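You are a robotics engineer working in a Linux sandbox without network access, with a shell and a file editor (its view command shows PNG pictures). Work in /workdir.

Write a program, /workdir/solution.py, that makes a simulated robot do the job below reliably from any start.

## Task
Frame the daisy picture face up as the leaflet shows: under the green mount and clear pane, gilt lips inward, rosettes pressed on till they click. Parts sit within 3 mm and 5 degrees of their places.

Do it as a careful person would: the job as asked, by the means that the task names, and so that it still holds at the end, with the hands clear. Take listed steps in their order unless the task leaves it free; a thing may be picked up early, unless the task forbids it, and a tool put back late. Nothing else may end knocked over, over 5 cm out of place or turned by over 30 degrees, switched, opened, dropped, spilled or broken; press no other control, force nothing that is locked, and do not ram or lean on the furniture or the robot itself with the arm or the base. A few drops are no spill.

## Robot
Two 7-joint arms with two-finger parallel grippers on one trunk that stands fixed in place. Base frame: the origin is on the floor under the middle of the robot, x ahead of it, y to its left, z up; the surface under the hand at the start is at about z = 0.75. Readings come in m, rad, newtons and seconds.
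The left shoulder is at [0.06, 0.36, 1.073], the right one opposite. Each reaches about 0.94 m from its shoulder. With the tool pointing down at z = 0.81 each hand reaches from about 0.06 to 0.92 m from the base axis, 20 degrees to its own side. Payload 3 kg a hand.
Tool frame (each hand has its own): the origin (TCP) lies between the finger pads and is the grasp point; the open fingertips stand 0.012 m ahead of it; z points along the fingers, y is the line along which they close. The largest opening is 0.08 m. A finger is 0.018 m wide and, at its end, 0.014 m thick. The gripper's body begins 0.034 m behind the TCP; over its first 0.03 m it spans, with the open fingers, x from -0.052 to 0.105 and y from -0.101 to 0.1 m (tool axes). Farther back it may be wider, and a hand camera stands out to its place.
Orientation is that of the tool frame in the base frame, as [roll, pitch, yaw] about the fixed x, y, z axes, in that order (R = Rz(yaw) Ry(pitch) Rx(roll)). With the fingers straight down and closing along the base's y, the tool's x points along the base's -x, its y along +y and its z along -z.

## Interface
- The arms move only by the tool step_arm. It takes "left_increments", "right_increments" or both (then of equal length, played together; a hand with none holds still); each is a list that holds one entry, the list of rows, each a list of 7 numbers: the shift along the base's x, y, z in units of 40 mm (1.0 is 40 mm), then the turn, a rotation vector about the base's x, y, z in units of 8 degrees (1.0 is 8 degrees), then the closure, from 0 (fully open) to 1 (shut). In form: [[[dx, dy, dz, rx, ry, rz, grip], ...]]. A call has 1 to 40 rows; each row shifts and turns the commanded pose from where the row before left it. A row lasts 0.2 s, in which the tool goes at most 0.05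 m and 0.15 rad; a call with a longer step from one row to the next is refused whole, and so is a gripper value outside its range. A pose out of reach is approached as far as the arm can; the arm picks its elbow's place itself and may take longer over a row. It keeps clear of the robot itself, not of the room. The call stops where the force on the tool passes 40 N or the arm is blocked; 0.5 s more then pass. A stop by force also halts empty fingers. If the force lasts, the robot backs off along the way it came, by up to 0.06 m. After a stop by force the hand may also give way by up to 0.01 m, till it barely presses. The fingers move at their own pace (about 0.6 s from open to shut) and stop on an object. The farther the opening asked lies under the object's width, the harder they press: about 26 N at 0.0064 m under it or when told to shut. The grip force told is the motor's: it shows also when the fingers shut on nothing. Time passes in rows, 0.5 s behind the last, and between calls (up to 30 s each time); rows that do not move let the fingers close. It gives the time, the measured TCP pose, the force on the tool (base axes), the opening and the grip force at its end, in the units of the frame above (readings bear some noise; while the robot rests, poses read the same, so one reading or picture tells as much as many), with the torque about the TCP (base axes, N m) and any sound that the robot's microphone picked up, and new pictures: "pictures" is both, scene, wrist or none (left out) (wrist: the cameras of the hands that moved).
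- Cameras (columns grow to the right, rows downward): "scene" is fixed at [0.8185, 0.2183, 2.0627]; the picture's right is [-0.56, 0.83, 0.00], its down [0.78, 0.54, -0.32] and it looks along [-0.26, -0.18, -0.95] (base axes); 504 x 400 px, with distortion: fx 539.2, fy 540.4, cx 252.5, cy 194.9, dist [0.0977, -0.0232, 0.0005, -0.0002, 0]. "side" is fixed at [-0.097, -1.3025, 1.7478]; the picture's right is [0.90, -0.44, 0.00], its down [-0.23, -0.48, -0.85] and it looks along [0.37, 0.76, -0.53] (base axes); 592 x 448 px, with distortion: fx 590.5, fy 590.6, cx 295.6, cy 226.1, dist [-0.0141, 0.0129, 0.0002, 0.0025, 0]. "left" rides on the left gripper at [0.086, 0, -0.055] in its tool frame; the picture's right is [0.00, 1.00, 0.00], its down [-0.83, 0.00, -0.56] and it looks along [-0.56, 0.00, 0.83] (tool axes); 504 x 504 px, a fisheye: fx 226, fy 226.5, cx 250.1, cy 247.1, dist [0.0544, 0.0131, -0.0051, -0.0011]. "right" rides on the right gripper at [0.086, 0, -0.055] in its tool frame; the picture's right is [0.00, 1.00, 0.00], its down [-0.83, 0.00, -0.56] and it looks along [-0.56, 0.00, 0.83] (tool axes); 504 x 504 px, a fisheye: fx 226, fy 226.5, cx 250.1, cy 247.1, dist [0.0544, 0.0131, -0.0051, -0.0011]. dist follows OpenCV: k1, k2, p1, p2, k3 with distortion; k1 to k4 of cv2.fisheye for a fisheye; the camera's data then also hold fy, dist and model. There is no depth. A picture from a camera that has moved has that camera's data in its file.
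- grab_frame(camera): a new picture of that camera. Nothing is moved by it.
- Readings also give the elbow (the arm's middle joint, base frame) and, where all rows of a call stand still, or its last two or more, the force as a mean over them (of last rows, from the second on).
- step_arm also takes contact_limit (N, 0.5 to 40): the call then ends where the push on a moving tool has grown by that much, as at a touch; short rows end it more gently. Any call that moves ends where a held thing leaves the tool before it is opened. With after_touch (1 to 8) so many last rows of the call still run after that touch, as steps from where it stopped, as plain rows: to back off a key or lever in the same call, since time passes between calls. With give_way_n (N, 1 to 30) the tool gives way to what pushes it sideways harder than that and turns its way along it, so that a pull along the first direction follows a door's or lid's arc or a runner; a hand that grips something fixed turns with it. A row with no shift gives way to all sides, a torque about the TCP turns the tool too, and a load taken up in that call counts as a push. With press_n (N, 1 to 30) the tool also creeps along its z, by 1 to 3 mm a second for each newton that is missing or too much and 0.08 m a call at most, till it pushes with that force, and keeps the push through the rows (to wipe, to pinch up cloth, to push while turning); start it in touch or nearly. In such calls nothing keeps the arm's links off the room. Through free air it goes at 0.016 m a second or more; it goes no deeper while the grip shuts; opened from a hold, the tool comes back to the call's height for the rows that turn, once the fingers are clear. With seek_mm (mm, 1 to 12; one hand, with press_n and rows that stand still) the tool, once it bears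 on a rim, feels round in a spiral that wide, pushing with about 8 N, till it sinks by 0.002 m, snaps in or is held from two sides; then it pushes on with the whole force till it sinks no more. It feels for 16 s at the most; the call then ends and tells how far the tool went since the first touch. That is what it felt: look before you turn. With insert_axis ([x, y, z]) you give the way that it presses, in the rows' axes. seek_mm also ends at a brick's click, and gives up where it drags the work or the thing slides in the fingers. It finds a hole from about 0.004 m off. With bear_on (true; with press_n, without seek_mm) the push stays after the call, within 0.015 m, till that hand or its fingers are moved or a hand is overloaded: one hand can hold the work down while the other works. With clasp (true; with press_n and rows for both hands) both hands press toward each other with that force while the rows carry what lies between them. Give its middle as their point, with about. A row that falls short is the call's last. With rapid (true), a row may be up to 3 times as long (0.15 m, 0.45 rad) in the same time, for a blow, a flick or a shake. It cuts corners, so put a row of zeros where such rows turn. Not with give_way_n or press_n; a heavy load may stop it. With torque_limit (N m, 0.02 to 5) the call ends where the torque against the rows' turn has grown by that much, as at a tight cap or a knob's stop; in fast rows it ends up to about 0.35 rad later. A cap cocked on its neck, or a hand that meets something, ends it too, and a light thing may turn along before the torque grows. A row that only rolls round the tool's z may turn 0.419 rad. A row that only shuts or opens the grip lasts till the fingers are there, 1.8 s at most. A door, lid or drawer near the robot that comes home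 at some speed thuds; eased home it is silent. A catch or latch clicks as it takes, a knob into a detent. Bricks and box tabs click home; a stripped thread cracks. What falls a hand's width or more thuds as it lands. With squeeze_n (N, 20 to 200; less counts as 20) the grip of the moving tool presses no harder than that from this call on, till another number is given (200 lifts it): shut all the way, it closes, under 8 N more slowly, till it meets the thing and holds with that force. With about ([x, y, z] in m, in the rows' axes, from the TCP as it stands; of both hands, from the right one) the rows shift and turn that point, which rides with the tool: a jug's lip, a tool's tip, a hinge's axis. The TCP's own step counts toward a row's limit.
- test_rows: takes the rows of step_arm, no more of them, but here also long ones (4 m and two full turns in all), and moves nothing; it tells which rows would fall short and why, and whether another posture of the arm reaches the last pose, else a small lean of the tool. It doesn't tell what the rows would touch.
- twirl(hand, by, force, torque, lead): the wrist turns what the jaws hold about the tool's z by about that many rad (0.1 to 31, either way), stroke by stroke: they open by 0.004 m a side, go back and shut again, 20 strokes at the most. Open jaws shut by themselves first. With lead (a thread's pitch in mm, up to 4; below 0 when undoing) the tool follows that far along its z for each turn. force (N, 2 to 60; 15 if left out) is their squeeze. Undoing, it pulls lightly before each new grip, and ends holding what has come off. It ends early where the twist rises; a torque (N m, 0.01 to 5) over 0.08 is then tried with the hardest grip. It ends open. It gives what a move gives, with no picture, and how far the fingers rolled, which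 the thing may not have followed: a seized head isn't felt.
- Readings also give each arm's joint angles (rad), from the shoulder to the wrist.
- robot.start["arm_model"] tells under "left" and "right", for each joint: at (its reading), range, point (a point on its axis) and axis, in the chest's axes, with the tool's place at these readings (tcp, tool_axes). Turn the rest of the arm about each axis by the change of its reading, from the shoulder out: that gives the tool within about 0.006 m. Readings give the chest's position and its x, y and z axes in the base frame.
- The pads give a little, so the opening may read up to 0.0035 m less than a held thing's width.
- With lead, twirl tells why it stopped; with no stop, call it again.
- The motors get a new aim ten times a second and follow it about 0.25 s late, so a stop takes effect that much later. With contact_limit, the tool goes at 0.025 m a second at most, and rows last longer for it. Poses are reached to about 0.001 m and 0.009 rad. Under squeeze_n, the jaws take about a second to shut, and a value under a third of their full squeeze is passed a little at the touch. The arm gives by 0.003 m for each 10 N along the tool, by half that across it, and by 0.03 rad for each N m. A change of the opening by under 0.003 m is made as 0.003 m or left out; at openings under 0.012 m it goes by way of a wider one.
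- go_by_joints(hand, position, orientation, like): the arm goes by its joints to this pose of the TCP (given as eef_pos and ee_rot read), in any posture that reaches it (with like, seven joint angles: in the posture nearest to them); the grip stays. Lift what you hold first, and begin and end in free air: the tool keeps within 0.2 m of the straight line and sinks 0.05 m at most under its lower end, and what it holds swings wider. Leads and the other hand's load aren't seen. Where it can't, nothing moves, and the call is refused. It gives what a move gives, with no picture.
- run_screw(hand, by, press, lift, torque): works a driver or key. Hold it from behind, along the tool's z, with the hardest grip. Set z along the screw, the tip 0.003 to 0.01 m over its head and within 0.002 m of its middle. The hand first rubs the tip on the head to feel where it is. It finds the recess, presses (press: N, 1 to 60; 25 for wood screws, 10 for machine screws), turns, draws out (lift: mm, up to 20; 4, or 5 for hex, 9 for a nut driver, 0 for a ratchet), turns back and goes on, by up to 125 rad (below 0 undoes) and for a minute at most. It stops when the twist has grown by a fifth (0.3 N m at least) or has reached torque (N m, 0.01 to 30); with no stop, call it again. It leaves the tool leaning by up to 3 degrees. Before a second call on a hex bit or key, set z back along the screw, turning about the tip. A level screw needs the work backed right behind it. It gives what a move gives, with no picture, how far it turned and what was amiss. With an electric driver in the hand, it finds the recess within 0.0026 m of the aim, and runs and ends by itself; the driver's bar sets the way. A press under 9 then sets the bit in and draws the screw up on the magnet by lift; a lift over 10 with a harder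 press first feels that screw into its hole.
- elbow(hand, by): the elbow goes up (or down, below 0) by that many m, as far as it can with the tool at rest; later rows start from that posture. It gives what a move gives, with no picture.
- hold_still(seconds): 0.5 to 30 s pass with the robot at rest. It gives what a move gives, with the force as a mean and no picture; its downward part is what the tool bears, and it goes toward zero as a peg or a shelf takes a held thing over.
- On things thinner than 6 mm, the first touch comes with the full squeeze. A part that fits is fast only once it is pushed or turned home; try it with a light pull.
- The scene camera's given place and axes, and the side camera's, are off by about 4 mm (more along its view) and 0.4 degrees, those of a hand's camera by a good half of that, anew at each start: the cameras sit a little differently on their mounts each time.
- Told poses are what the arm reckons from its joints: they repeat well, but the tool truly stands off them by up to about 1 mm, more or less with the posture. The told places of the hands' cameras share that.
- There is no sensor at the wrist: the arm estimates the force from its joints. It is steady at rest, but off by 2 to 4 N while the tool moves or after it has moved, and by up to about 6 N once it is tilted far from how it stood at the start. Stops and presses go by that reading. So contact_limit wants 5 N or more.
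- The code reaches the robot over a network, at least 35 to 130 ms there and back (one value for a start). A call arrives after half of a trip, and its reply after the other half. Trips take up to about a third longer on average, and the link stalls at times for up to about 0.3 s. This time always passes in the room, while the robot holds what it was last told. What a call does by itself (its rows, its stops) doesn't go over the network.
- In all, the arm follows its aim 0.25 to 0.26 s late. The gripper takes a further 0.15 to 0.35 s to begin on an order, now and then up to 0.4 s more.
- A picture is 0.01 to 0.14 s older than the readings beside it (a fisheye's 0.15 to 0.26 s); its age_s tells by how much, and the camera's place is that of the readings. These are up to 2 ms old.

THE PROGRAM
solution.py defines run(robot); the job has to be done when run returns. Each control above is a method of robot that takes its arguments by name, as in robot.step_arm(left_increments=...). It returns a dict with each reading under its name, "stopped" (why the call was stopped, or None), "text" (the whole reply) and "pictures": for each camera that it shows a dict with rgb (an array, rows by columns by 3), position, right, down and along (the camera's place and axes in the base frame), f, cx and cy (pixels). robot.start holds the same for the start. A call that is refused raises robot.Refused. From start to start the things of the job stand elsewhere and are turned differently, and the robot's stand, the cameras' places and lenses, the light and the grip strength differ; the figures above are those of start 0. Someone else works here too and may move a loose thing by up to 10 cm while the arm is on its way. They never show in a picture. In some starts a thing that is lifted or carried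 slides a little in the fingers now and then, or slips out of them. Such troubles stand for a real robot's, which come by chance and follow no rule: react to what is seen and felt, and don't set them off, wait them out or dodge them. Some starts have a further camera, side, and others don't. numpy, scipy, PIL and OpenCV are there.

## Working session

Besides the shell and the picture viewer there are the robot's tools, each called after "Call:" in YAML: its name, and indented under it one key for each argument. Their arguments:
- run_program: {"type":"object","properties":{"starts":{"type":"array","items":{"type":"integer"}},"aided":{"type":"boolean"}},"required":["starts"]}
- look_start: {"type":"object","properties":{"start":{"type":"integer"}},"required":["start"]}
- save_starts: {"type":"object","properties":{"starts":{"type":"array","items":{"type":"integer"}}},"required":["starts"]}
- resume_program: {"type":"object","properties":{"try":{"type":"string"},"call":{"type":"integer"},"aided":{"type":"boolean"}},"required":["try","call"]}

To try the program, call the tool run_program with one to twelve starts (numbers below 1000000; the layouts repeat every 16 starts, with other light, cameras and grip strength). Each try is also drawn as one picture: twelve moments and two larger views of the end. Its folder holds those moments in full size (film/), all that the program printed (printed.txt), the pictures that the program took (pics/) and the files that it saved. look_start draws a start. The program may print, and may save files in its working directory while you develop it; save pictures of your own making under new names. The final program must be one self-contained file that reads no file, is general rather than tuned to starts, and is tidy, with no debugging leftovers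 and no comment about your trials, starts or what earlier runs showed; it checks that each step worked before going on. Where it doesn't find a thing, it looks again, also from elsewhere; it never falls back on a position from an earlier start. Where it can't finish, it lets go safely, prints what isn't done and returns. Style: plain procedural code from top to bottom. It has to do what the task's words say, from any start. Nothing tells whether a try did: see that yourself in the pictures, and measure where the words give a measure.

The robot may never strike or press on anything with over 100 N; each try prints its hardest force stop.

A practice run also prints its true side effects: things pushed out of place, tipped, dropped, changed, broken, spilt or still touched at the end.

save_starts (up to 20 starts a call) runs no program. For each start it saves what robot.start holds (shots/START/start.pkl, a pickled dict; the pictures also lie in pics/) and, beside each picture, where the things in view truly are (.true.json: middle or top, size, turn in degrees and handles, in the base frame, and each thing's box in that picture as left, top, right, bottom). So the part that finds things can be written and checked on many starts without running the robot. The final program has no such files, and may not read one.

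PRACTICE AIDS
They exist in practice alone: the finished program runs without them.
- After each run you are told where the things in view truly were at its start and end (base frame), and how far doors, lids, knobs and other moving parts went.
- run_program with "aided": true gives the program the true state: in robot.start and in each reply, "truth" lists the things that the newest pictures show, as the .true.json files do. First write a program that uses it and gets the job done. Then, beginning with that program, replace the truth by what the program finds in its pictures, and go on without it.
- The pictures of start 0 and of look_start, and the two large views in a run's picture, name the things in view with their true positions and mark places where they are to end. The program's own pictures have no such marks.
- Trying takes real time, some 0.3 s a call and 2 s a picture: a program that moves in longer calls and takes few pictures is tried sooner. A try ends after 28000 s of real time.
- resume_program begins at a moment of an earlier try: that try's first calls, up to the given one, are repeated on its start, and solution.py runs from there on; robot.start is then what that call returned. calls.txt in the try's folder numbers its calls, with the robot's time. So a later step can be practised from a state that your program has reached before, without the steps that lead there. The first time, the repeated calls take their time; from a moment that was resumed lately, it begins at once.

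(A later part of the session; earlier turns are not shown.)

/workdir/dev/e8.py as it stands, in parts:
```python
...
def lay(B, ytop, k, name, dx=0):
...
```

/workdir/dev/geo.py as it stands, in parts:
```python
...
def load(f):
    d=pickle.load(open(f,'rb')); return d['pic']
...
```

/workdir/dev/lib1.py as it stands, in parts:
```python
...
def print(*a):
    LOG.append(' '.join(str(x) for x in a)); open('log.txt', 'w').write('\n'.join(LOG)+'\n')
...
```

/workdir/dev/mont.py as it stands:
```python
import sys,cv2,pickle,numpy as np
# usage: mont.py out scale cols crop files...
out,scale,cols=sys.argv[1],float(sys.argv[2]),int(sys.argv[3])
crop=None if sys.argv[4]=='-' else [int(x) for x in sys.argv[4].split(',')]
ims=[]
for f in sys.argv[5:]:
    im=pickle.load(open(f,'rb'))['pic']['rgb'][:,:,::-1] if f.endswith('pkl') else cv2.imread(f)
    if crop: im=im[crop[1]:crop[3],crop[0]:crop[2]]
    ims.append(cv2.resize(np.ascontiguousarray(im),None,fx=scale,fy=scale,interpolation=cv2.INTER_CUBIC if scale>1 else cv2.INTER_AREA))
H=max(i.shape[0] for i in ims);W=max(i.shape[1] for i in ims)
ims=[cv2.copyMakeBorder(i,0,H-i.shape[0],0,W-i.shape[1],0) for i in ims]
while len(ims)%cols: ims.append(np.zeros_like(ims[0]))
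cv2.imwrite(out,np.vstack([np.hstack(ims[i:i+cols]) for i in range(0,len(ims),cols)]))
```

View /workdir/runs/009_start2/film/05_112s.png

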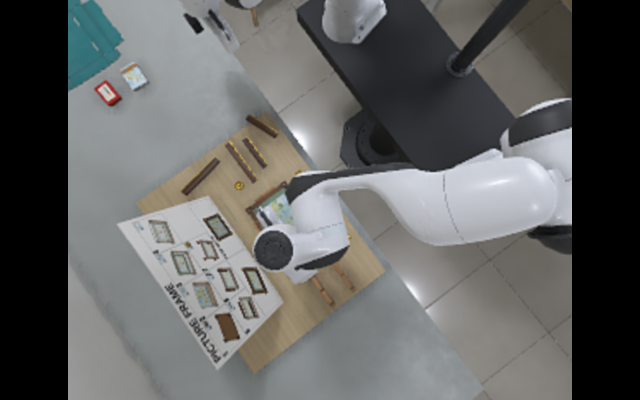

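```bash
cd /workdir; sed -n 33,110p dev/e6.py; python dev/mont.py pics/m1.png 1 3 - runs/002_start0/back0.pkl runs/002_start0/back2.pkl runs/007_start0/pane7.pkl runs/007_start0/long1.pkl runs/007_start0/long4.pkl runs/007_start0/rosette1.pkl
```

```text
def rail(B, c, yaw, ty, tgt, py, name, look=False):
    h = 'right'
    opening(h, 0.04, quiet=True)
    z = 0.762+0.0072+0.012
    move(h, [*c, z+0.04], [ty, 0, 0], quiet=True); settle(h, [*c, z+0.04], [ty, 0, 0], 1)
    snap('right', f'{name}0')
    move(h, [*c, z], step=0.01, quiet=True); settle(h, [*c, z], [ty, 0, 0], 1)
    opening(h, 0)
    shift(h, [0, 0, 0.04], step=0.01)
    tr(snap('right', f'{name}1'), name)
    if look:
        move(h, [0.5, -0.12, 1.0], [0, 0, 0]); move(h, [0.5, -0.08, 1.0], [0, 0, 75])
        move('left', [0.5, 0.2, 0.95], [0, 0, 0]); move('left', [0.56, 0.03, 0.96], [0, 0, -80]); snap('left', f'{name}u')
        move('left', [0.5, 0.35, 1.05], [0, 0, 0]);  move(h, [0.5, -0.12, 1.0], [0, 0, 0])
    p = A([B[0]+tgt[0], B[1]+tgt[1], z+0.006])
    move(h, p+[0, 0, 0.025], [py, 0, 0]); settle(h, p+[0, 0, 0.017], [py, 0, 0], 2)
    tr(snap('right', f'{name}2'), name)
    move(h, p+[0, 0, -0.001], step=0.001, contact_limit=8)
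    tr(snap('right', f'{name}3'), name)
    shift(h, [0, 0, -0.003], step=0.0005, contact_limit=20)
    tr(snap('right', f'{name}3'), name)
    opening(h, 0.03, quiet=True)
    shift(h, [0, 0, 0.04], step=0.01, quiet=True)
    tr(snap('right', f'{name}4'), name)

def ros(B, c, ty, tgt, name, look=False):
    h = 'right'
    opening(h, 0.045, quiet=True)
    z = 0.762+0.003+0.012
    move(h, [*c, z+0.04], [ty, 0, 0], quiet=True); settle(h, [*c, z+0.04], [ty, 0, 0], 1)
    snap('right', f'{name}0')
    move(h, [*c, z], step=0.01, quiet=True); settle(h, [*c, z], [ty, 0, 0], 1)
    opening(h, 0)
    shift(h, [0, 0, 0.05], step=0.01)
    tr(snap('right', f'{name}1'), name)
    if look:
        move(h, [0.5, -0.12, 1.0], [0, 0, 0]); move(h, [0.5, -0.08, 1.0], [0, 0, 75])
        move('left', [0.5, 0.2, 0.95], [0, 0, 0]); move('left', [0.56, 0.03, 0.96], [0, 0, -80]); snap('left', f'{name}u')
        move('left', [0.5, 0.35, 1.05], [0, 0, 0]);  move(h, [0.5, -0.12, 1.0], [0, 0, 0])
    p = A([B[0]+tgt[0], B[1]+tgt[1], z+0.02])
    move(h, p+[0, 0, 0.02], [0, 0, 0]); settle(h, p+[0, 0, 0.01], [0, 0, 0], 2)
    tr(snap('right', f'{name}2'), name)
    move(h, p+[0, 0, -0.001], step=0.001, contact_limit=8)
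    tr(snap('right', f'{name}3'), name)
    for i in range(5):
        shift(h, [0, 0, -0.0015], step=0.0005)
    tr(snap('right', f'{name}3'), name)
    shift(h, [0, 0, 0.005], step=0.002)
    opening(h, 0.04, quiet=True)
    shift(h, [0, 0, 0.04], step=0.01, quiet=True)
    tr(snap('right', f'{name}4'), name)

def run(robot):
    begin(robot)
    B = A([0.625, -0.03, 0.768])
    move('right', [0.625, -0.15, 0.9], [90, 0, 0], quiet=True)
    move('right', [0.625, -0.13, 0.85], [90, 0, 0], quiet=True)
    lay(B, 0.167, 0, 'daisy')
    lay(B, 0.228, 1, 'mount')
    lay(B, 0.267, 2, 'pane')
    move('left', [0.5, 0.35, 1.05], [0, 0, 0])
    rail(B, [0.68, -0.265], -90, 90, [0.069, 0], 90, 'long', True)
    ros(B, [0.634, -0.236], 0, [0.07, -0.09], 'rosette', True)
```

View /workdir/pics/m1.png

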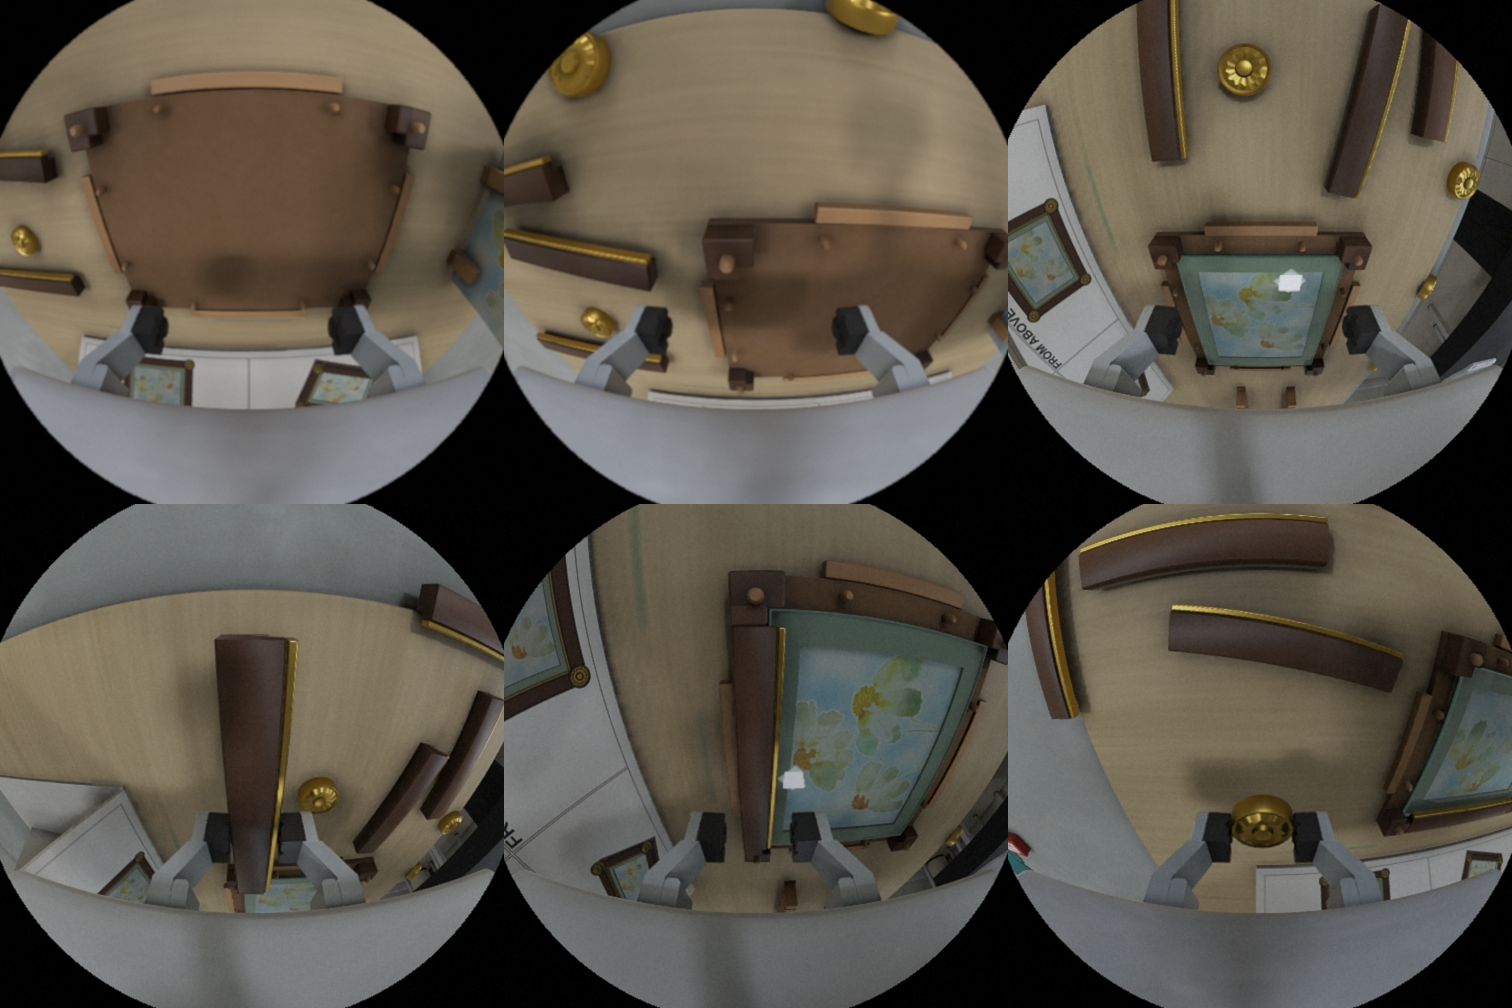

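```bash
cd /workdir; cat tr.py; python - <<'E'
import json,glob,pickle,numpy as np,cv2
from scipy.spatial.transform import Rotation as Rot
ims=[]
ALL={}
for s in range(16):
    T={}
    for f in glob.glob(f'shots/{s}/pics/*.true.json'):
        d=json.load(open(f))
        d=d if isinstance(d,list) else d.get('things',d)
        for t in d: T[(t['name'],tuple(t['centre']))]=t
    T=list(T.values()); ALL[s]=T
    B=np.array([t for t in T if t['name']=='frame back'][0]['centre'])
    st=pickle.load(open(f'shots/{s}/start.pkl','rb'))
    o=[]
    for h in('left','right'):
        c=st['pictures'][h]; R=Rot.from_euler('xyz',st[h+'_ee_rot']).as_matrix()
        o+= [np.round(R.T@(c['position']-st[h+'_eef_pos'])*1000).astype(int).tolist(), round(c['f'])]
    print(s,B[:2],o,len([t for t in T if 'rail' in t['name'] or 'ros' in t['name']]), [ (np.round((np.array(t['centre'])-B)[:2]*1000).astype(int).tolist()) for t in T if t['name'] in('leaflet','finished daisy picture','window mount','acrylic pane')])
    im=np.full((230,400,3),255,np.uint8)
    def px(p): return (int(200-(p[1])*500),int(125-p[0]*500))
    def box(c,sz,yaw,col,th=1):
        R=Rot.from_euler('z',yaw,degrees=True).as_matrix()[:2,:2]
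        P=[px(np.array(c[:2])+R@np.array([a*sz[0]/2,b*sz[1]/2])) for a,b in((1,1),(1,-1),(-1,-1),(-1,1))]
        cv2.polylines(im,[np.array(P)],True,col,th); return P
    box([0.09,0],[0.52,0.66],0,(150,150,150)); box([0,0],[0.178,0.218],0,(0,0,0)); box([0.247,0],[0.194,0.42],0,(255,0,0)); box([-0.01,0.25],[0.08,0.13],0,(0,150,0))
    for t in T:
        c=np.array(t['centre'])-B
        if 'rail' in t['name']:
            P=box(c,t['size'],t['yaw'],(0,0,150)); cv2.line(im,P[1],P[2],(0,200,255),2)
        if 'rosette' in t['name']: cv2.circle(im,px(c),7,(0,0,255) if t['tilt']>5 else (255,0,255) if t['centre'][2]<0.76 else (0,150,200),-1)
    for sh,col in(((0.06,0.36),(0,200,0)),((0.06,-0.36),(200,0,200))):
        for r in(0.785,0.29): cv2.circle(im,px(np.array(sh)-B[:2]),int(r*500),col,1)
    cv2.putText(im,str(s),(3,15),0,0.5,(0,0,0)); cv2.rectangle(im,(0,0),(399,229),(0,0,0))
    ims.append(im)
cv2.imwrite('pics/lay.png',np.vstack([np.hstack(ims[i:i+4]) for i in range(0,16,4)]))
pickle.dump(ALL,open('dev/layouts.pkl','wb'))
E
```

```text
import json,sys,pickle,glob
for i in map(int,sys.argv[1:]):
    T={}
    best=[]
    for f in glob.glob(f'shots/{i}/pics/*.true.json'):
        for t in json.load(open(f))['things']:
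            T[(t['name'],tuple(t['centre']))]=t
    d=pickle.load(open(f'shots/{i}/start.pkl','rb'))
    print('START',i,d['left_eef_pos'],d['right_eef_pos'],d['chest position'],list(d['pictures']))
    for k in sorted(T):
        t=T[k];print('   %-24s'%t['name'],t['centre'],t['yaw'],t['tilt'],t['size'],t['foot_top_z'])
0 [ 0.625 -0.03 ] [[85, 0, -54], 226, [85, -1, -55], 226] 8 [[-10, 199], [-10, 254], [-10, 299], [247, 0]]
1 [0.525 0.02 ] [[86, 1, -55], 226, [86, 1, -54], 226] 8 [[-10, 199], [-10, 254], [-10, 299], [247, 0]]
2 [0.625 0.07 ] [[86, -1, -55], 226, [85, -1, -55], 226] 8 [[-10, 199], [-10, 254], [-10, 299], [247, 0]]
3 [0.525 0.07 ] [[85, 0, -55], 226, [85, 1, -54], 226] 8 [[-10, 198], [-10, 254], [-10, 298], [247, 0]]
4 [ 0.575 -0.08 ] [[86, -1, -55], 226, [86, -1, -55], 226] 8 [[-10, 199], [-10, 254], [-10, 299], [247, 0]]
5 [ 0.625 -0.08 ] [[87, 0, -55], 226, [87, 0, -55], 226] 8 [[-10, 199], [-10, 254], [-10, 299], [247, 0]]
6 [0.525 0.07 ] [[85, 0, -55], 226, [85, 1, -55], 226] 8 [[-10, 199], [-10, 254], [-10, 299], [247, 0]]
7 [ 0.475 -0.03 ] [[87, 0, -55], 226, [87, 0, -55], 226] 8 [[-10, 199], [-10, 254], [-10, 299], [247, 0]]
8 [0.625 0.02 ] [[85, 0, -55], 226, [85, 0, -55], 226] 8 [[-10, 198], [-10, 254], [-10, 298], [247, 0]]
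9 [ 0.475 -0.08 ] [[86, 1, -55], 226, [87, 0, -55], 226] 8 [[-10, 199], [-10, 254], [-10, 299], [247, 0]]
10 [0.625 0.02 ] [[86, 0, -55], 226, [86, 0, -55], 226] 8 [[-10, 199], [-10, 254], [-10, 299], [247, 0]]
11 [ 0.475 -0.08 ] [[86, 1, -55], 226, [87, 0, -55], 226] 8 [[-10, 199], [-10, 254], [-10, 299], [247, 0]]
12 [ 0.525 -0.08 ] [[85, 0, -55], 226, [85, 0, -55], 226] 8 [[-10, 199], [-10, 254], [-10, 299], [247, 0]]
13 [0.575 0.07 ] [[85, 1, -55], 226, [85, 1, -55], 226] 8 [[-10, 199], [-10, 254], [-10, 299], [247, 0]]
14 [ 0.475 -0.03 ] [[86, 0, -55], 226, [86, 0, -55], 226] 8 [[-10, 199], [-10, 254], [-10, 299], [247, 0]]
15 [ 0.675 -0.03 ] [[86, 0, -55], 226, [86, -1, -55], 226] 8 [[-10, 199], [-10, 254], [-10, 299]]
```

View /workdir/pics/lay.png

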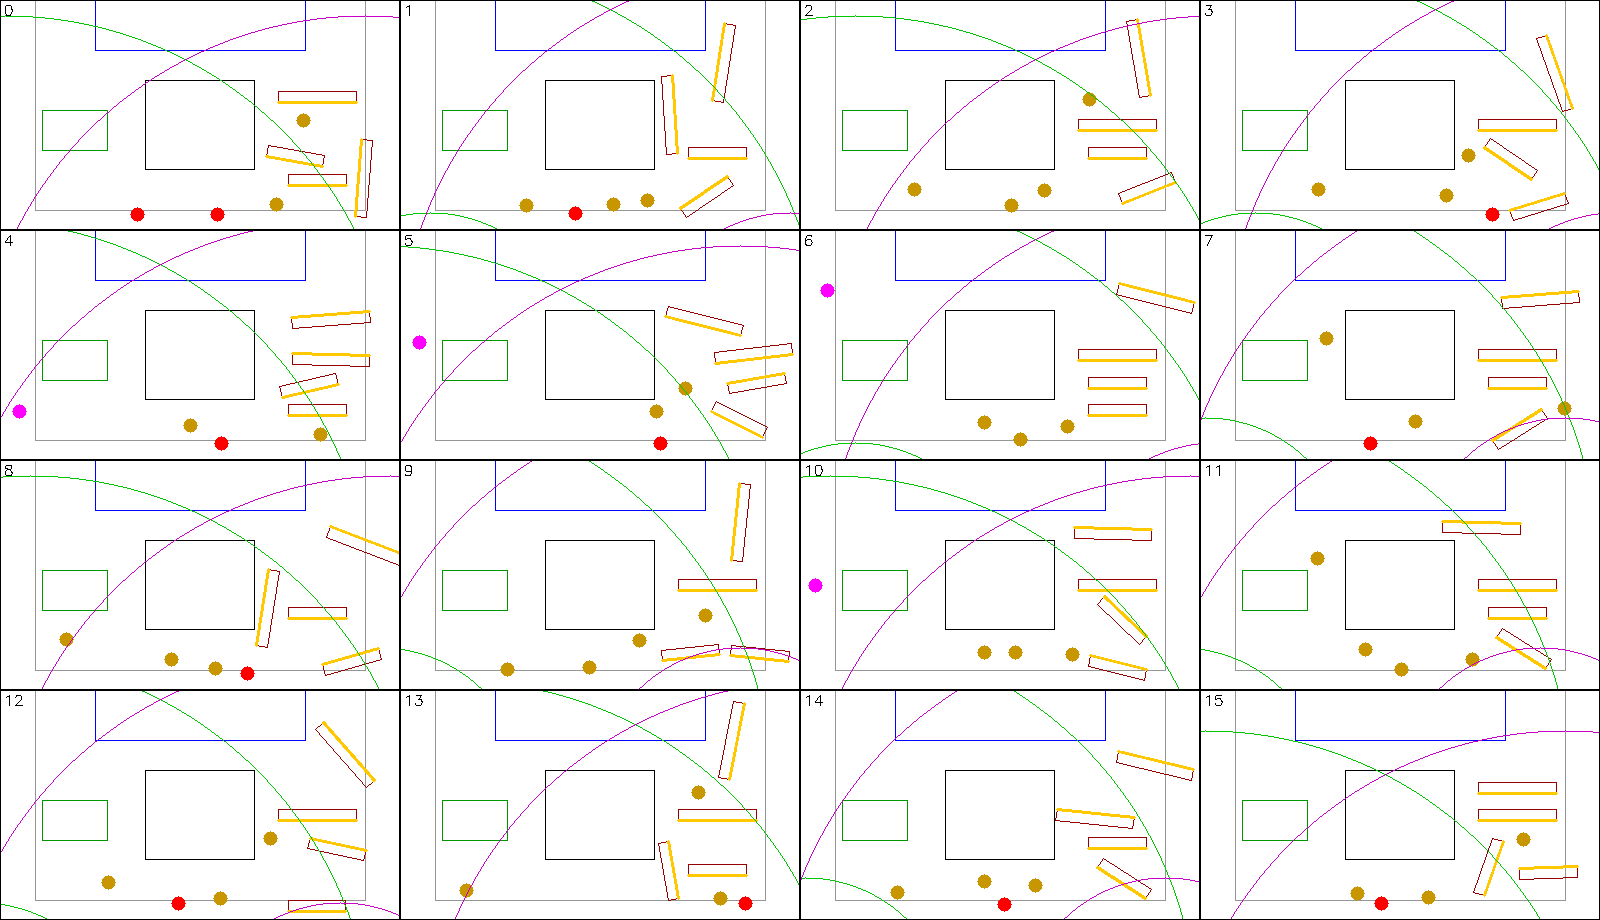

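```bash
cd /workdir; python - <<'E'
import pickle,numpy as np
ALL=pickle.load(open('dev/layouts.pkl','rb'))
for s,T in ALL.items():
    B=np.array([t for t in T if t['name']=='frame back'][0]['centre'])
    for t in T:
        c=np.array(t['centre'])
        d=np.hypot(c[0]-0.06,c[1]+0.36)
        if ('rail' in t['name'] and (t['tilt']>0 or abs(c[2]-0.769)>0.0005 or d<0.32)) or ('rosette' in t['name'] and (t['tilt']>0 or abs(c[2]-0.768)>0.0005 or d<0.32)):
            print(s,t['name'][:12],np.round((c-B)[:2]*1000).astype(int),c[2],t['yaw'],t['tilt'],t['foot_top_z'],'dR %.3f'%d)
print([t for t in ALL[0] if 'rosette' in t['name']][0])
E
python dev/mont.py pics/m1.png 1 3 - runs/003_start0/s16.pkl runs/003_start0/s17.pkl runs/005_start0/pane0l.pkl runs/005_start0/pane0.pkl runs/005_start0/pane1.pkl runs/005_start0/mount0l.pkl
```

```text
0 corner roset [-179  125] 0.763 -108.0 38 [0.746, 0.78] dR 0.597
0 corner roset [-178  -35] 0.764 141.0 40 [0.746, 0.782] dR 0.487
1 corner roset [-176   49] 0.765 -86.0 46 [0.749, 0.781] dR 0.517
3 corner roset [-178 -184] 0.763 -151.0 41 [0.746, 0.781] dR 0.378
4 corner roset [-114  362] 0.756 -51.0 0 [0.75, 0.762] dR 0.757
4 corner roset [-177  -43] 0.764 106.0 48 [0.746, 0.783] dR 0.413
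5 corner roset [ 24 360] 0.756 25.0 0 [0.75, 0.762] dR 0.870
5 corner roset [-176 -120] 0.765 -2.0 46 [0.75, 0.78] dR 0.421
6 corner roset [129 346] 0.756 -40.0 0 [0.75, 0.762] dR 0.977
7 short frame  [-149 -240] 0.769 123.0 0 [0.762, 0.776] dR 0.281
7 corner roset [-177   60] 0.764 -90.0 42 [0.75, 0.779] dR 0.457
7 corner roset [-107 -328] 0.768 -138.0 0 [0.762, 0.774] dR 0.308
8 corner roset [-177  -95] 0.764 2.0 40 [0.75, 0.778] dR 0.481
9 short frame  [-137 -320] 0.769 -96.0 0 [0.762, 0.776] dR 0.281
9 short frame  [-135 -181] 0.769 -84.0 0 [0.762, 0.776] dR 0.297
10 corner roset [  0 369] 0.756 -14.0 0 [0.75, 0.762] dR 0.938
11 short frame  [-127 -248] 0.769 -123.0 0 [0.762, 0.776] dR 0.290
11 corner roset [-149 -144] 0.768 112.0 0 [0.762, 0.774] dR 0.299
12 short frame  [-181 -234] 0.757 -90.0 0 [0.75, 0.764] dR 0.288
12 corner roset [-176   43] 0.765 59.0 46 [0.746, 0.784] dR 0.433
13 corner roset [-177 -291] 0.764 67.0 41 [0.746, 0.782] dR 0.365
14 short frame  [-127 -249] 0.769 -123.0 0 [0.762, 0.776] dR 0.299
14 corner roset [-179   -8] 0.763 109.0 37 [0.747, 0.779] dR 0.399
15 corner roset [-177   38] 0.764 -157.0 42 [0.747, 0.781] dR 0.572
{'name': 'corner rosette', 'centre': [0.446, 0.095, 0.763], 'size': [0.03, 0.03, 0.012], 'yaw': -108.0, 'tilt': 38, 'foot_top_z': [0.746, 0.78], 'box': [150, 61, 175, 83]}
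```

View /workdir/pics/m1.png

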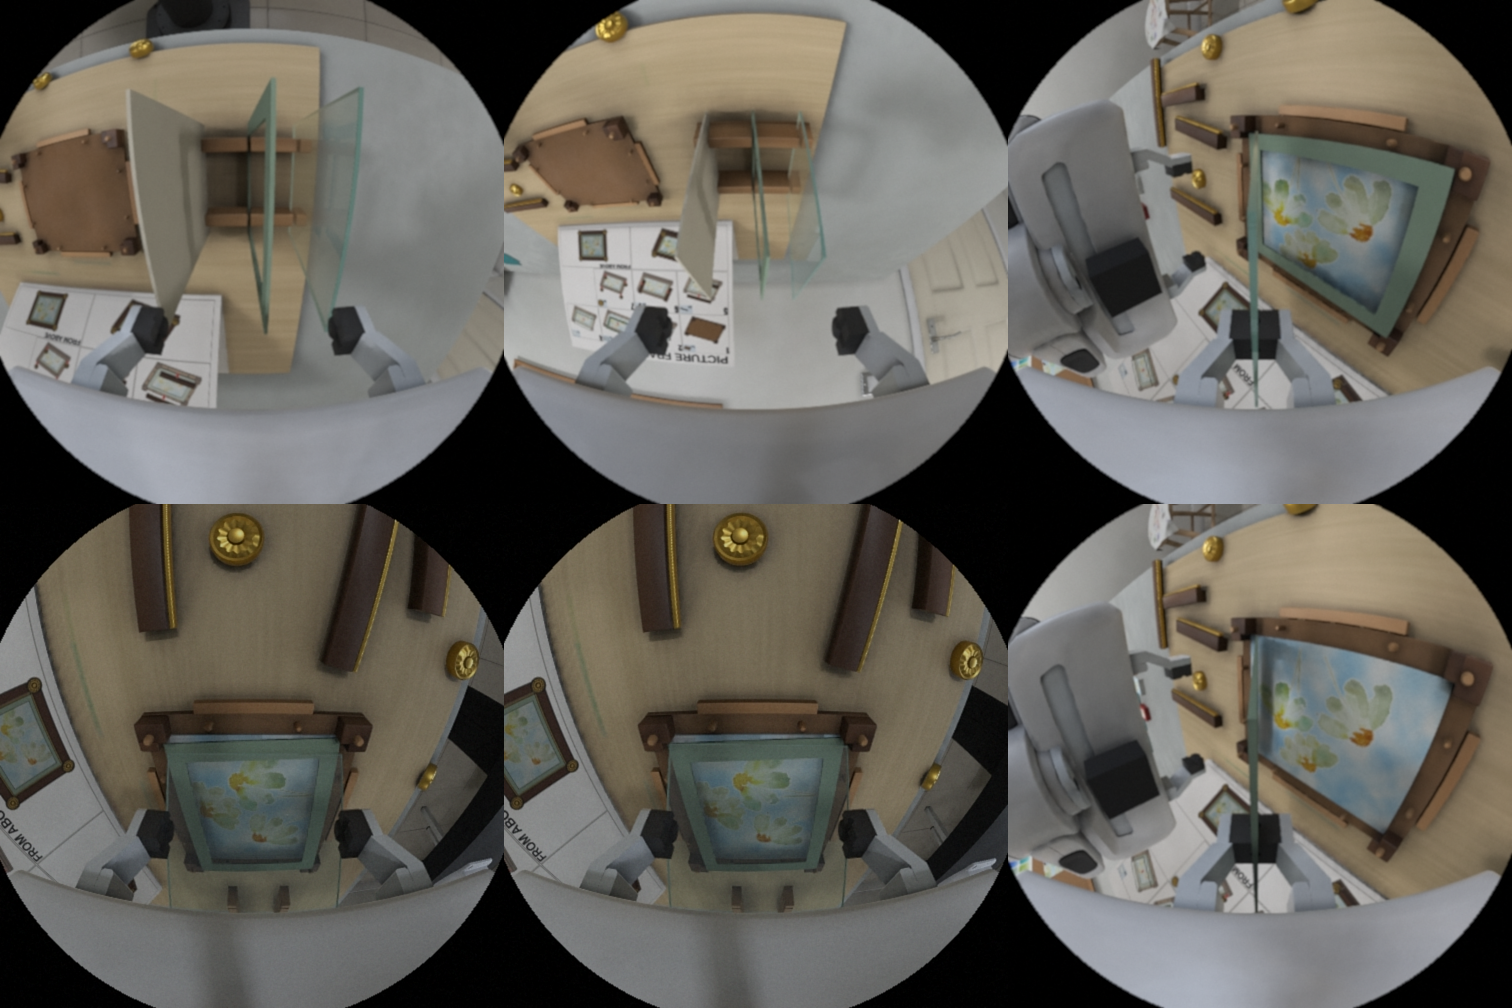

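```bash
mkdir -p /workdir/src && cd /workdir/src && cat > a_head.py <<'E'
"""Frames the daisy picture as the leaflet shows.

The picture, the mount and the pane go into the frame's back, the long and then the short rails go
onto their pins with the gilt lips inward, and the four rosettes are pressed on till they click.

Lengths are in metres and angles in degrees. A pose is a pair (position, rotation matrix). The frame's
own axes have their origin in the middle of the back's plate, x toward the leaflet and y toward the rack.
"""
import cv2
import numpy as np
from scipy.optimize import least_squares
from scipy.spatial.transform import Rotation

# The robot.
HANDS = ('left', 'right')
SHOULDER = {'left': np.array([0.06, 0.36]), 'right': np.array([0.06, -0.36])}
SIDE = {'left': 1, 'right': -1}
DOWN = np.diag([-1.0, 1.0, -1.0])
UP = np.array([0.0, 0.0, 1.0])
TIP = 0.012
NEAREST, FARTHEST = 0.27, 0.785
WIDE = 0.08

# The kit. Heights count from the top of the back's plate.
TABLE, BOARD, BLOCK, PEG, RACK = -0.018, -0.006, 0.014, 0.020, 0.027
SHEET = np.array([0.128, 0.168, 0.002])
POCKET_END = 0.085
SHEETS = (('picture', 0.197), ('mount', 0.258), ('pane', 0.297))
SIZE = {'long rail': np.array([0.155, 0.022, 0.014]), 'short rail': np.array([0.115, 0.022, 0.014]),
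        'rosette': np.array([0.029, 0.029, 0.012])}
SEATS = {'long rail': [(0.069, 0, 0.007, 90), (-0.069, 0, 0.007, -90)],
         'short rail': [(0, 0.089, 0.007, 180), (0, -0.089, 0.007, 0)],
         'rosette': [(x, y, 0.021, 0) for x in (0.07, -0.07) for y in (0.09, -0.09)]}

# What is known of the robot and the room while the program runs.
state = {}


class Setback(Exception):
    """A step did not work out."""


def turned(yaw, pitch=0.0, roll=0.0):
    return Rotation.from_euler('ZYX', [yaw, pitch, roll], degrees=True).as_matrix()


def heading(vector):
    return np.degrees(np.arctan2(vector[1], vector[0]))


def wrapped(angle):
    return (angle + 180) % 360 - 180


def lean(part):
    return np.degrees(np.arccos(np.clip(part['R'][2, 2], -1, 1)))


def from_frame(point):
    origin, axes = state['frame']
    return origin + np.asarray(point, float) @ axes.T


def to_frame(point):
    origin, axes = state['frame']
    return (np.asarray(point, float) - origin) @ axes


def frame_yaw():
    return heading(state['frame'][1][:, 0])


def level(height):
    return state['frame'][0][2] + height


E
cat > b_motion.py <<'E'
# ---------------------------------------------------------------- moving the arms
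# A hand's attitude is (yaw, pitch, roll) counted from fingers straight down, camera toward the robot.

def tool(hand):
    reading = state['reading']
    return np.array(reading[hand + '_eef_pos']), Rotation.from_euler('xyz', reading[hand + '_ee_rot']).as_matrix()


def tool_axes(attitude):
    return turned(*attitude) @ DOWN


def wrist_turn(hand, position, yaw):
    """How far the wrist stands from the middle of its range at this yaw."""
    return wrapped(yaw - heading(position[:2] - SHOULDER[hand]) + 45 * SIDE[hand])


def unwound(hand, position, attitude):
    """The same attitude, with the yaw counted through the wrist's range."""
    middle = heading(position[:2] - SHOULDER[hand]) - 45 * SIDE[hand]
    return np.array([middle + wrist_turn(hand, position, attitude[0]), *attitude[1:]])


def attitude_of(hand):
    position, axes = tool(hand)
    return unwound(hand, position, Rotation.from_matrix(axes @ DOWN).as_euler('ZYX', degrees=True))


def within_reach(hand, position, yaw):
    distance = np.linalg.norm(position[:2] - SHOULDER[hand])
    return NEAREST <= distance <= FARTHEST and abs(wrist_turn(hand, position, yaw)) <= 150


def width_held(hand):
    return state['reading'][hand + '_opening']


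def rows_through(hand, way, step, turn):
    """Rows from where the hand is through waypoints (position, attitude) or (position, attitude, opening)."""
    position, attitude, opening = tool(hand)[0], attitude_of(hand), state['opening'][hand]
    rows = []
    for waypoint in way:
        shift = waypoint[0] - position
        swing = unwound(hand, waypoint[0], waypoint[1]) - attitude
        spread = waypoint[2] - opening if len(waypoint) > 2 else 0.0
        count = int(np.ceil(max(np.linalg.norm(shift) / step, np.linalg.norm(swing) / turn, 1)))
        for _ in range(count):
            spin = Rotation.from_matrix(turned(*(attitude + swing / count)) @ turned(*attitude).T)
            position, attitude, opening = position + shift / count, attitude + swing / count, opening + spread / count
            row = [*(shift / count / 0.04), *(spin.as_rotvec(degrees=True) / 8), np.clip(1 - opening / WIDE, 0, 1)]
            rows.append([float(value) for value in row])
    return rows


def play(hand, rows, **options):
    """Runs the rows and tells whether a touch ended them early."""
    for first in range(0, len(rows), 40):
        batch = rows[first:first + 40]
        reading = state['reading'] = state['robot'].step_arm(**{hand + '_increments': [batch]}, **options)
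        state['opening'][hand] = WIDE * (1 - batch[-1][6])
        state['clicked'] |= 'snap' in reading['text'] or 'click' in reading['text']
        if reading['stopped']:
            if 'left the tool' in reading['stopped']:
                raise Setback('the part slipped out of the fingers')
            if 'contact_limit' not in options and 'press_n' not in options:
                raise Setback(f"the {hand} hand was stopped: {reading['stopped']}")
            return True
    return False


def move(hand, *way, step=0.04, turn=7.5, **options):
    touched = play(hand, rows_through(hand, way, step, turn), **options)
    if not options and 'out of reach' in state['reading']['text'] and np.linalg.norm(tool(hand)[0] - way[-1][0]) > 0.005:
        raise Setback(f'the {hand} hand did not reach its place')
    return touched


def shift(hand, by, **options):
    return move(hand, (tool(hand)[0] + by, attitude_of(hand)), **options)


def settle(hand, position, attitude):
    """Takes out what is left of the error after a move."""
    for _ in range(2):
        off = np.abs(tool(hand)[0] - position).max()
        askew = np.abs(wrapped(attitude_of(hand) - attitude)).max()
        if off < 0.0004 and askew < 0.2:
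            return
        move(hand, (position, attitude), step=0.005, turn=2)


def set_opening(hand, opening):
    play(hand, [[0.0] * 6 + [float(1 - opening / WIDE)]])


def route(start, start_yaw, goal, goal_yaw, height):
    """Waypoints from one place to another at a height, turning only where the leaflet leaves room."""
    def clear_of_leaflet(point):
        x, y, _ = to_frame(point)
        return np.array([*from_frame([min(x, 0.02), y, 0])[:2], point[2]])

    above_start, above_goal = np.array([*start[:2], max(height, start[2])]), np.array([*goal[:2], max(height, goal[2])])
    leave, arrive = clear_of_leaflet(above_start), clear_of_leaflet(above_goal)
    way = [(above_start, start_yaw), (leave, start_yaw), (0.75 * leave + 0.25 * arrive, start_yaw),
           (0.25 * leave + 0.75 * arrive, goal_yaw), (arrive, goal_yaw), (above_goal, goal_yaw), (goal, goal_yaw)]
    before = [start] + [point for point, _ in way]
    return [(point, (yaw, 0, 0)) for (point, yaw), last in zip(way, before)
            if np.linalg.norm(point - last) > 1e-6 or point is goal]


def park(hand):
    """Lifts the open hand and takes it out of the way."""
    if state['parked'][hand]:
        return
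    position, attitude = tool(hand)[0], attitude_of(hand)
    rest = np.array([0.40, 0.55 * SIDE[hand], 1.05])
    outward = position[:2] - SHOULDER[hand]
    drawn_in = SHOULDER[hand] + outward * np.clip(np.linalg.norm(outward), 0.35, 0.7) / np.linalg.norm(outward)
    play(hand, rows_through(hand, [(np.array([*position[:2], max(position[2], 0.87)]), attitude),
                                   (np.array([*drawn_in, rest[2]]), attitude, WIDE), (rest, (0, 0, 0))], 0.045, 7.5))
    state['parked'][hand] = True


def call_on(hand):
    """Gives the board to one hand."""
    park('left' if hand == 'right' else 'right')
    state['parked'][hand] = False


def travel(hand, goal, yaw):
    """Takes the empty hand to a place over the board, above all that stands on it."""
    call_on(hand)
    start = tool(hand)[0]
    over_sheets = state['racked'] and max(to_frame(start)[1], to_frame(goal)[1]) > 0.06
    move(hand, *route(start, attitude_of(hand)[0], goal, yaw, level(0.22 if over_sheets else 0.07)))


def feel_height(hand, point, yaw):
    """Comes down on a point with shut fingers and tells how much higher its surface lies than expected."""
    set_opening(hand, 0)
    travel(hand, point + (TIP + 0.025) * UP, yaw)
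    for limit in (6, 10):
        move(hand, (point + (TIP - 0.008) * UP, (yaw, 0, 0)), step=0.0015, contact_limit=limit)
        excess = tool(hand)[0][2] - TIP - point[2]
        if excess < 0.002:
            break
    shift(hand, 0.03 * UP, step=0.015)
    return excess


E
cat > d_plan.py <<'E'
# ---------------------------------------------------------------- planning
# Seen from above, each thing is a rectangle: x, y, half length, half width, yaw and the height of its top.

def rectangle(point, half, yaw, top):
    return [point[0], point[1], half[0], half[1], yaw, top]


def gaps(own, others):
    """The free distance from each of some rectangles to each of some others; negative where they overlap."""
    own, others = np.asarray(own, float)[:, None], np.asarray(others, float)[None]
    dx, dy = others[..., 0] - own[..., 0], others[..., 1] - own[..., 1]
    between = np.radians(others[..., 4] - own[..., 4])
    cos, sin = np.abs(np.cos(between)), np.abs(np.sin(between))
    found = []
    for a, b in ((own, others), (others, own)):
        c, s = np.cos(np.radians(a[..., 4])), np.sin(np.radians(a[..., 4]))
        found.append(np.abs(dx * c + dy * s) - a[..., 2] - b[..., 2] * cos - b[..., 3] * sin)
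        found.append(np.abs(dy * c - dx * s) - a[..., 3] - b[..., 2] * sin - b[..., 3] * cos)
    return np.max(found, axis=0)


def half_height(part):
    if part['kind'] == 'rosette':
        return 0.0145 * np.sin(np.radians(lean(part))) + 0.006 * abs(part['R'][2, 2])
    return np.abs(part['R'][2]) @ SIZE[part['kind']] / 2


def footprint(part):
    return rectangle(part['p'], SIZE[part['kind']] / 2, heading(part['R'][:, 0]), part['p'][2] + half_height(part))


def obstacles(but):
    """All that a finger might come down on, but for one part."""
    fixed = [(0.09, 0, 0.26, 0.33, BOARD), (0, 0, 0.081, 0.101, 0.007), (0, 0, 0.089, 0.051, 0.001),
             (0, 0, 0.041, 0.109, 0.001), (-0.01, 0.25, 0.042, 0.067, RACK), (0.25, 0, 0.1, 0.21, 0.26)]
    fixed += [(x, y, 0.012, 0.012, PEG) for x, y, _, _ in SEATS['rosette']]
    found = [rectangle(from_frame([x, y, 0]), half, frame_yaw(), level(top)) for x, y, *half, top in fixed]
    return np.array(found + [footprint(part) for part in state['loose'] + state['seated'] if part is not but])


def hand_fits(position, yaw):
    """Whether the gripper's body and its camera stay off the leaflet."""
    leaflet = rectangle(from_frame([0.25 + 0.5 * (position[2] + 0.034 - level(BOARD)), 0, 0]), (0.1, 0.21), frame_yaw(), 0)
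    camera = position + tool_axes((yaw, 0, 0))[:, 0] * 0.05
    return gaps([rectangle(position, (0.052, 0.102), yaw, 0), rectangle(camera, (0.055, 0.045), yaw, 0)], [leaflet]).min() > 0.004


def approach_opening(kind):
    return SIZE[kind][1] + 0.008


def grasps(part):
    """The ways to take a part from above, best first.

    A firm grasp holds a level part deeply enough to seat it; any other only serves to lay it down afresh.
    """
    kind, tilted = part['kind'], lean(part) > 12
    if kind != 'rosette':
        reach = SIZE[kind][0] / 2 - 0.017
        yaws, offsets = heading(part['R'][:, 0]) + np.array([0, 180]), np.linspace(-reach, reach, 13)
    elif tilted:
        yaws, offsets = heading(part['R'][:, 2]) + np.array([0, 180]), np.linspace(-0.006, 0.006, 7)
    else:
        yaws, offsets = frame_yaw() + np.arange(0, 360, 15), [0.0]
    others = obstacles(part)
    top, bottom = part['p'][2] + half_height(part), part['p'][2] - half_height(part)
    deepest = max(bottom, level(TABLE)) + 0.0025
    found = []
    for yaw in yaws:
        for offset in offsets:
            along, across = turned(yaw)[:, 0], turned(yaw)[:, 1]
            point = part['p'] + offset * along
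            fingers = [rectangle(point + side * (SIZE[kind][1] / 2 + 0.009) * across, (0.009, 0.009), yaw, 0) for side in (1, -1)]
            free = gaps(fingers, others).min(axis=0)
            tip = max([deepest, *(others[free < 0.002, 5] + 0.0015)])
            position = np.array([*point[:2], tip + TIP])
            if top - tip < 0.0002 or not hand_fits(position, yaw):
                continue
            room = min([0.008, *free[others[:, 5] + 0.001 > tip]])
            cost = (0.008 - room) * 10 + abs(offset) + (tip - deepest) * 20
            found.append({'position': position, 'yaw': yaw, 'cost': cost, 'firm': not tilted and top - tip > 0.008})
    return sorted(found, key=lambda grasp: grasp['cost'])


def carried_to(part, grasp, point, turn):
    """Where the hand stands once it has turned the part about the vertical and brought it to a point."""
    return point + turned(turn) @ (grasp['position'] - part['p']), grasp['yaw'] + turn


def seatings(part):
    """The ways to bring a part to a free seat in one go."""
    found = []
    for grasp in grasps(part):
        for hand in HANDS:
            if not grasp['firm'] or not within_reach(hand, grasp['position'], grasp['yaw']):
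                continue
            for seat in state['free'][part['kind']]:
                point = from_frame(seat[:3])
                if part['kind'] == 'rosette':
                    turns = frame_yaw() + heading([np.sign(seat[0]), np.sign(seat[1])]) + np.array([0, 90, -90]) - grasp['yaw']
                else:
                    turns = [frame_yaw() + seat[3] - heading(part['R'][:, 0])]
                for turn in turns:
                    position, yaw = carried_to(part, grasp, point, turn)
                    if within_reach(hand, position, yaw) and hand_fits(position, yaw):
                        swing = abs(wrist_turn(hand, position, yaw) - wrist_turn(hand, grasp['position'], grasp['yaw']))
                        cost = grasp['cost'] + 0.2 * np.linalg.norm(point - part['p']) + swing * 1e-4
                        found.append({'part': part, 'hand': hand, 'grasp': grasp, 'point': point, 'turn': turn,
                                      'seat': seat, 'cost': cost})
    return found


def free_spots(part):
    """Places on the board where the part can lie with room for the fingers, nearest first."""
    size, others = SIZE[part['kind']], obstacles(part)[1:]
    yaws = [0] if part['kind'] == 'rosette' else range(0, 360, 30)
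    spots = np.array([rectangle(from_frame([x, y, 0]), size / 2 + 0.006, frame_yaw() + yaw, 0) for yaw in yaws
                      for x in np.arange(-0.13, 0.12, 0.02) for y in np.arange(-0.29, 0.3, 0.02)])
    for_fingers = spots.copy()
    for_fingers[:, 2:4] = 0.02, size[1] / 2 + 0.024
    rims = [rectangle(from_frame([x, y, 0]), half, frame_yaw(), 0)
            for x, y, *half in ((-0.27, 0, 0.1, 1), (0, 0.43, 1, 0.1), (0, -0.43, 1, 0.1))]
    spots = spots[(gaps(spots, [*others, *rims]).min(axis=1) > 0) & (gaps(for_fingers, others).min(axis=1) > 0)]
    spots = spots[np.argsort(np.linalg.norm(spots[:, :2] - part['p'][:2], axis=1), kind='stable')]
    return [(np.array([x, y, level(BOARD) + size[2] / 2]), yaw) for x, y, _, _, yaw, _ in spots]


def relayings(part, away_from=None):
    """Ways to lay a part down elsewhere, so that it can be seated from there or is out of another's way."""
    spots = free_spots(part)
    for grasp in grasps(part):
        for hand in HANDS:
            if not within_reach(hand, grasp['position'], grasp['yaw']):
                continue
            for point, spot_yaw in spots:
                turn = 0 if part['kind'] == 'rosette' else spot_yaw - heading(part['R'][:, 0])
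                position, yaw = carried_to(part, grasp, point, turn)
                if not (within_reach(hand, position, yaw) and hand_fits(position, yaw)):
                    continue
                before = dict(part)
                part.update(p=point, R=turned(spot_yaw))
                if away_from is None:
                    useful = any(can_follow(plan, from_here=False) for plan in sorted_by_cost(seatings(part))[:2])
                else:
                    useful = gaps([footprint(part)], [footprint(away_from)]).min() > 0.03
                part.update(before)
                if useful:
                    yield {'part': part, 'hand': hand, 'grasp': grasp, 'point': point, 'turn': turn, 'seat': None}
                    break


def sorted_by_cost(plans):
    return sorted(plans, key=lambda plan: plan['cost'])


def carry_height(part, grasp):
    bottom = part['p'][2] - half_height(part)
    tallest = RACK if part['kind'] == 'rosette' else PEG
    return max(level(tallest + 0.012), bottom + 0.02) + grasp['position'][2] - bottom


def can_follow(plan, from_here=True):
    """Whether the arm can do a plan without meeting the robot's own body or the end of a joint."""
    hand, part, grasp = plan['hand'], plan['part'], plan['grasp']
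    if not from_here:
        return np.linalg.norm(grasp['position'][:2] - SHOULDER[hand]) > 0.33
    call_on(hand)
    way = route(tool(hand)[0], attitude_of(hand)[0], grasp['position'], grasp['yaw'], level(0.07))
    way += route(grasp['position'], grasp['yaw'], *carried_to(part, grasp, plan['point'], plan['turn']), carry_height(part, grasp))
    verdict = state['robot'].test_rows(**{hand + '_increments': [rows_through(hand, way, 1.0, 60)]})
    return 'fall short' not in verdict['text']


def choose(kind):
    """The next thing to do toward seating the parts of one kind."""
    parts = [part for part in state['loose'] if part['kind'] == kind]
    refused = set()
    for plan in sorted_by_cost([plan for part in parts for plan in seatings(part)]):
        key = (plan['hand'], id(plan['grasp']))
        if key not in refused and len(refused) < 30 and can_follow(plan):
            return plan
        refused.add(key)
    for part in parts:
        for plan in relayings(part):
            if can_follow(plan):
                return plan
    for part in parts:
        for other in sorted(state['loose'], key=lambda other: gaps([footprint(part)], [footprint(other)]).min()):
            if other is not part and gaps([footprint(part)], [footprint(other)]).min() < 0.025:
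                for plan in relayings(other, away_from=part):
                    if can_follow(plan):
                        return plan
    raise Setback(f'there is no way to take a {kind}')


E
cat > /workdir/dev/tplan.py <<'E'
import pickle,time,sys
for f in ('a_head','b_motion','d_plan'): exec(open(f'/workdir/src/{f}.py').read())
ALL=pickle.load(open('/workdir/dev/layouts.pkl','rb'))
real=can_follow
def can_follow(plan, from_here=True):
    if not from_here: return real(plan,False)
    g=plan['grasp']; d=g['position'][:2]-SHOULDER[plan['hand']]
    return np.linalg.norm(d)>0.26+0.05*abs(np.sin(np.radians(g['yaw']-heading(d))))
KIND={'long frame rail':'long rail','short frame rail':'short rail','corner rosette':'rosette'}
for s,T in ALL.items():
    B=np.array([t for t in T if t['name']=='frame back'][0]['centre']); B[2]=0.768
    state.update(frame=(B,np.eye(3)),seated=[],free={k:list(v) for k,v in SEATS.items()})
    state['loose']=[dict(kind=KIND[t['name']],p=np.array(t['centre']),R=turned(t['yaw']+180) if t['tilt']<5 else turned(180,t['tilt'])) for t in T if t['name'] in KIND]
    out=[];t0=time.time()
    try:
      for kind in SEATS:
        while state['free'][kind]:
            p=choose(kind); part=p['part']; g=p['grasp']
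            out.append('%s%s%s(o%d d%d)'%(p['hand'][0].upper(),part['kind'][0],'' if p['seat'] else '*',np.linalg.norm((g['position']-part['p'])[:2])*1000,(part['p'][2]+half_height(part)-g['position'][2]+TIP)*1000))
            part.update(p=p['point'],R=turned(p['turn']+heading(part['R'][:,0])))
            if p['seat']:
                state['free'][kind].remove(p['seat']); state['loose']=[q for q in state['loose'] if q is not part]; state['seated'].append(part)
            if len(out)>20: raise Setback('loop')
    except Setback as e: out.append(str(e))
    print(s,'%.1f'%(time.time()-t0),' '.join(out))
E
cd /workdir; python dev/tplan.py
```

```text
0 0.2 Rl(o10 d11) Rl(o0 d11) Rs(o6 d11) Ls(o0 d11) Rr(o0 d9) Rr(o0 d9) Lr*(o6 d24) Lr(o0 d9) Lr*(o6 d25) Rr(o0 d9)
1 0.2 Rl(o30 d11) Rl(o40 d11) Ls(o0 d11) Rs(o0 d11) Rr(o0 d9) Lr(o0 d9) Lr(o0 d9) Lr*(o6 d26) Lr(o0 d9)
2 0.2 Rl(o0 d11) Rl(o10 d11) Rs(o0 d11) Ls(o0 d11) Lr(o0 d9) Rr(o0 d9) Lr(o0 d9) Lr(o0 d9)
3 0.2 Rl(o0 d11) Rl(o0 d11) Rs(o0 d11) Rs(o0 d11) Lr(o0 d9) Lr(o0 d9) Lr(o0 d9) Lr*(o6 d24) Lr(o0 d9)
4 0.2 Rl(o0 d11) Rl(o30 d11) Rs(o0 d11) Rs(o27 d11) Rr(o0 d9) Rr(o0 d9) Rr(o0 d9) Lr*(o6 d26) Rr(o0 d9)
5 0.2 Rl(o0 d11) Rl*(o40 d11) Rl(o30 d11) Rs(o0 d11) Rs(o0 d11) Lr(o0 d9) Rr(o0 d9) Lr(o0 d9) Lr*(o6 d26) Lr(o0 d9)
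6 0.2 Rl(o0 d11) Rl(o0 d11) Rs(o0 d11) Ls(o0 d11) Rr(o0 d9) Rr(o0 d9) Lr(o0 d9) Lr(o0 d9)
7 0.2 Ll(o0 d11) Rl(o0 d11) Ls(o0 d11) Ls(o0 d11) Rr(o0 d9) Lr(o0 d9) Rr(o0 d9) Lr*(o6 d25) Rr(o0 d9)
8 0.2 Rl(o0 d11) Ll(o60 d11) Ls(o0 d11) Rs(o0 d11) Rr(o0 d9) Lr(o0 d9) Lr(o0 d9) Lr*(o6 d25) Lr(o0 d9)
9 0.3 Rl(o0 d11) Rl(o20 d11) Ls(o0 d11) Ls(o33 d11) Lr(o0 d9) Lr(o0 d9) Lr(o0 d9) Lr(o0 d9)
10 0.2 Rl(o0 d11) Rl(o40 d11) Ls(o0 d11) Rs(o0 d11) Rr(o0 d9) Lr(o0 d9) Lr(o0 d9) Lr(o0 d9)
11 0.0 Rl(o0 d11) there is no way to take a long rail
12 0.3 Rl(o0 d11) Rl(o0 d11) Rs(o0 d11) Ls*(o0 d0) Rs(o0 d11) Lr(o0 d9) Rr(o0 d9) Lr(o0 d9) Lr*(o6 d26) Lr(o0 d9)
13 0.2 Rl(o0 d11) Rl(o50 d11) Ls(o0 d11) Ls(o0 d11) Lr(o0 d9) Lr(o0 d9) Lr(o0 d9) Lr*(o6 d25) Rr(o0 d9)
14 0.2 Ll(o10 d11) Rl(o10 d11) Ls(o0 d11) Ls(o0 d11) Lr(o0 d9) Rr(o0 d9) Lr(o0 d9) Lr*(o6 d24) Lr(o0 d9)
15 0.1 Rl(o0 d11) Rl(o10 d11) Rs(o0 d11) Rs(o0 d11) Rr(o0 d9) Lr(o0 d9) Rr(o0 d9) Lr*(o6 d25) Lr(o0 d9)
```

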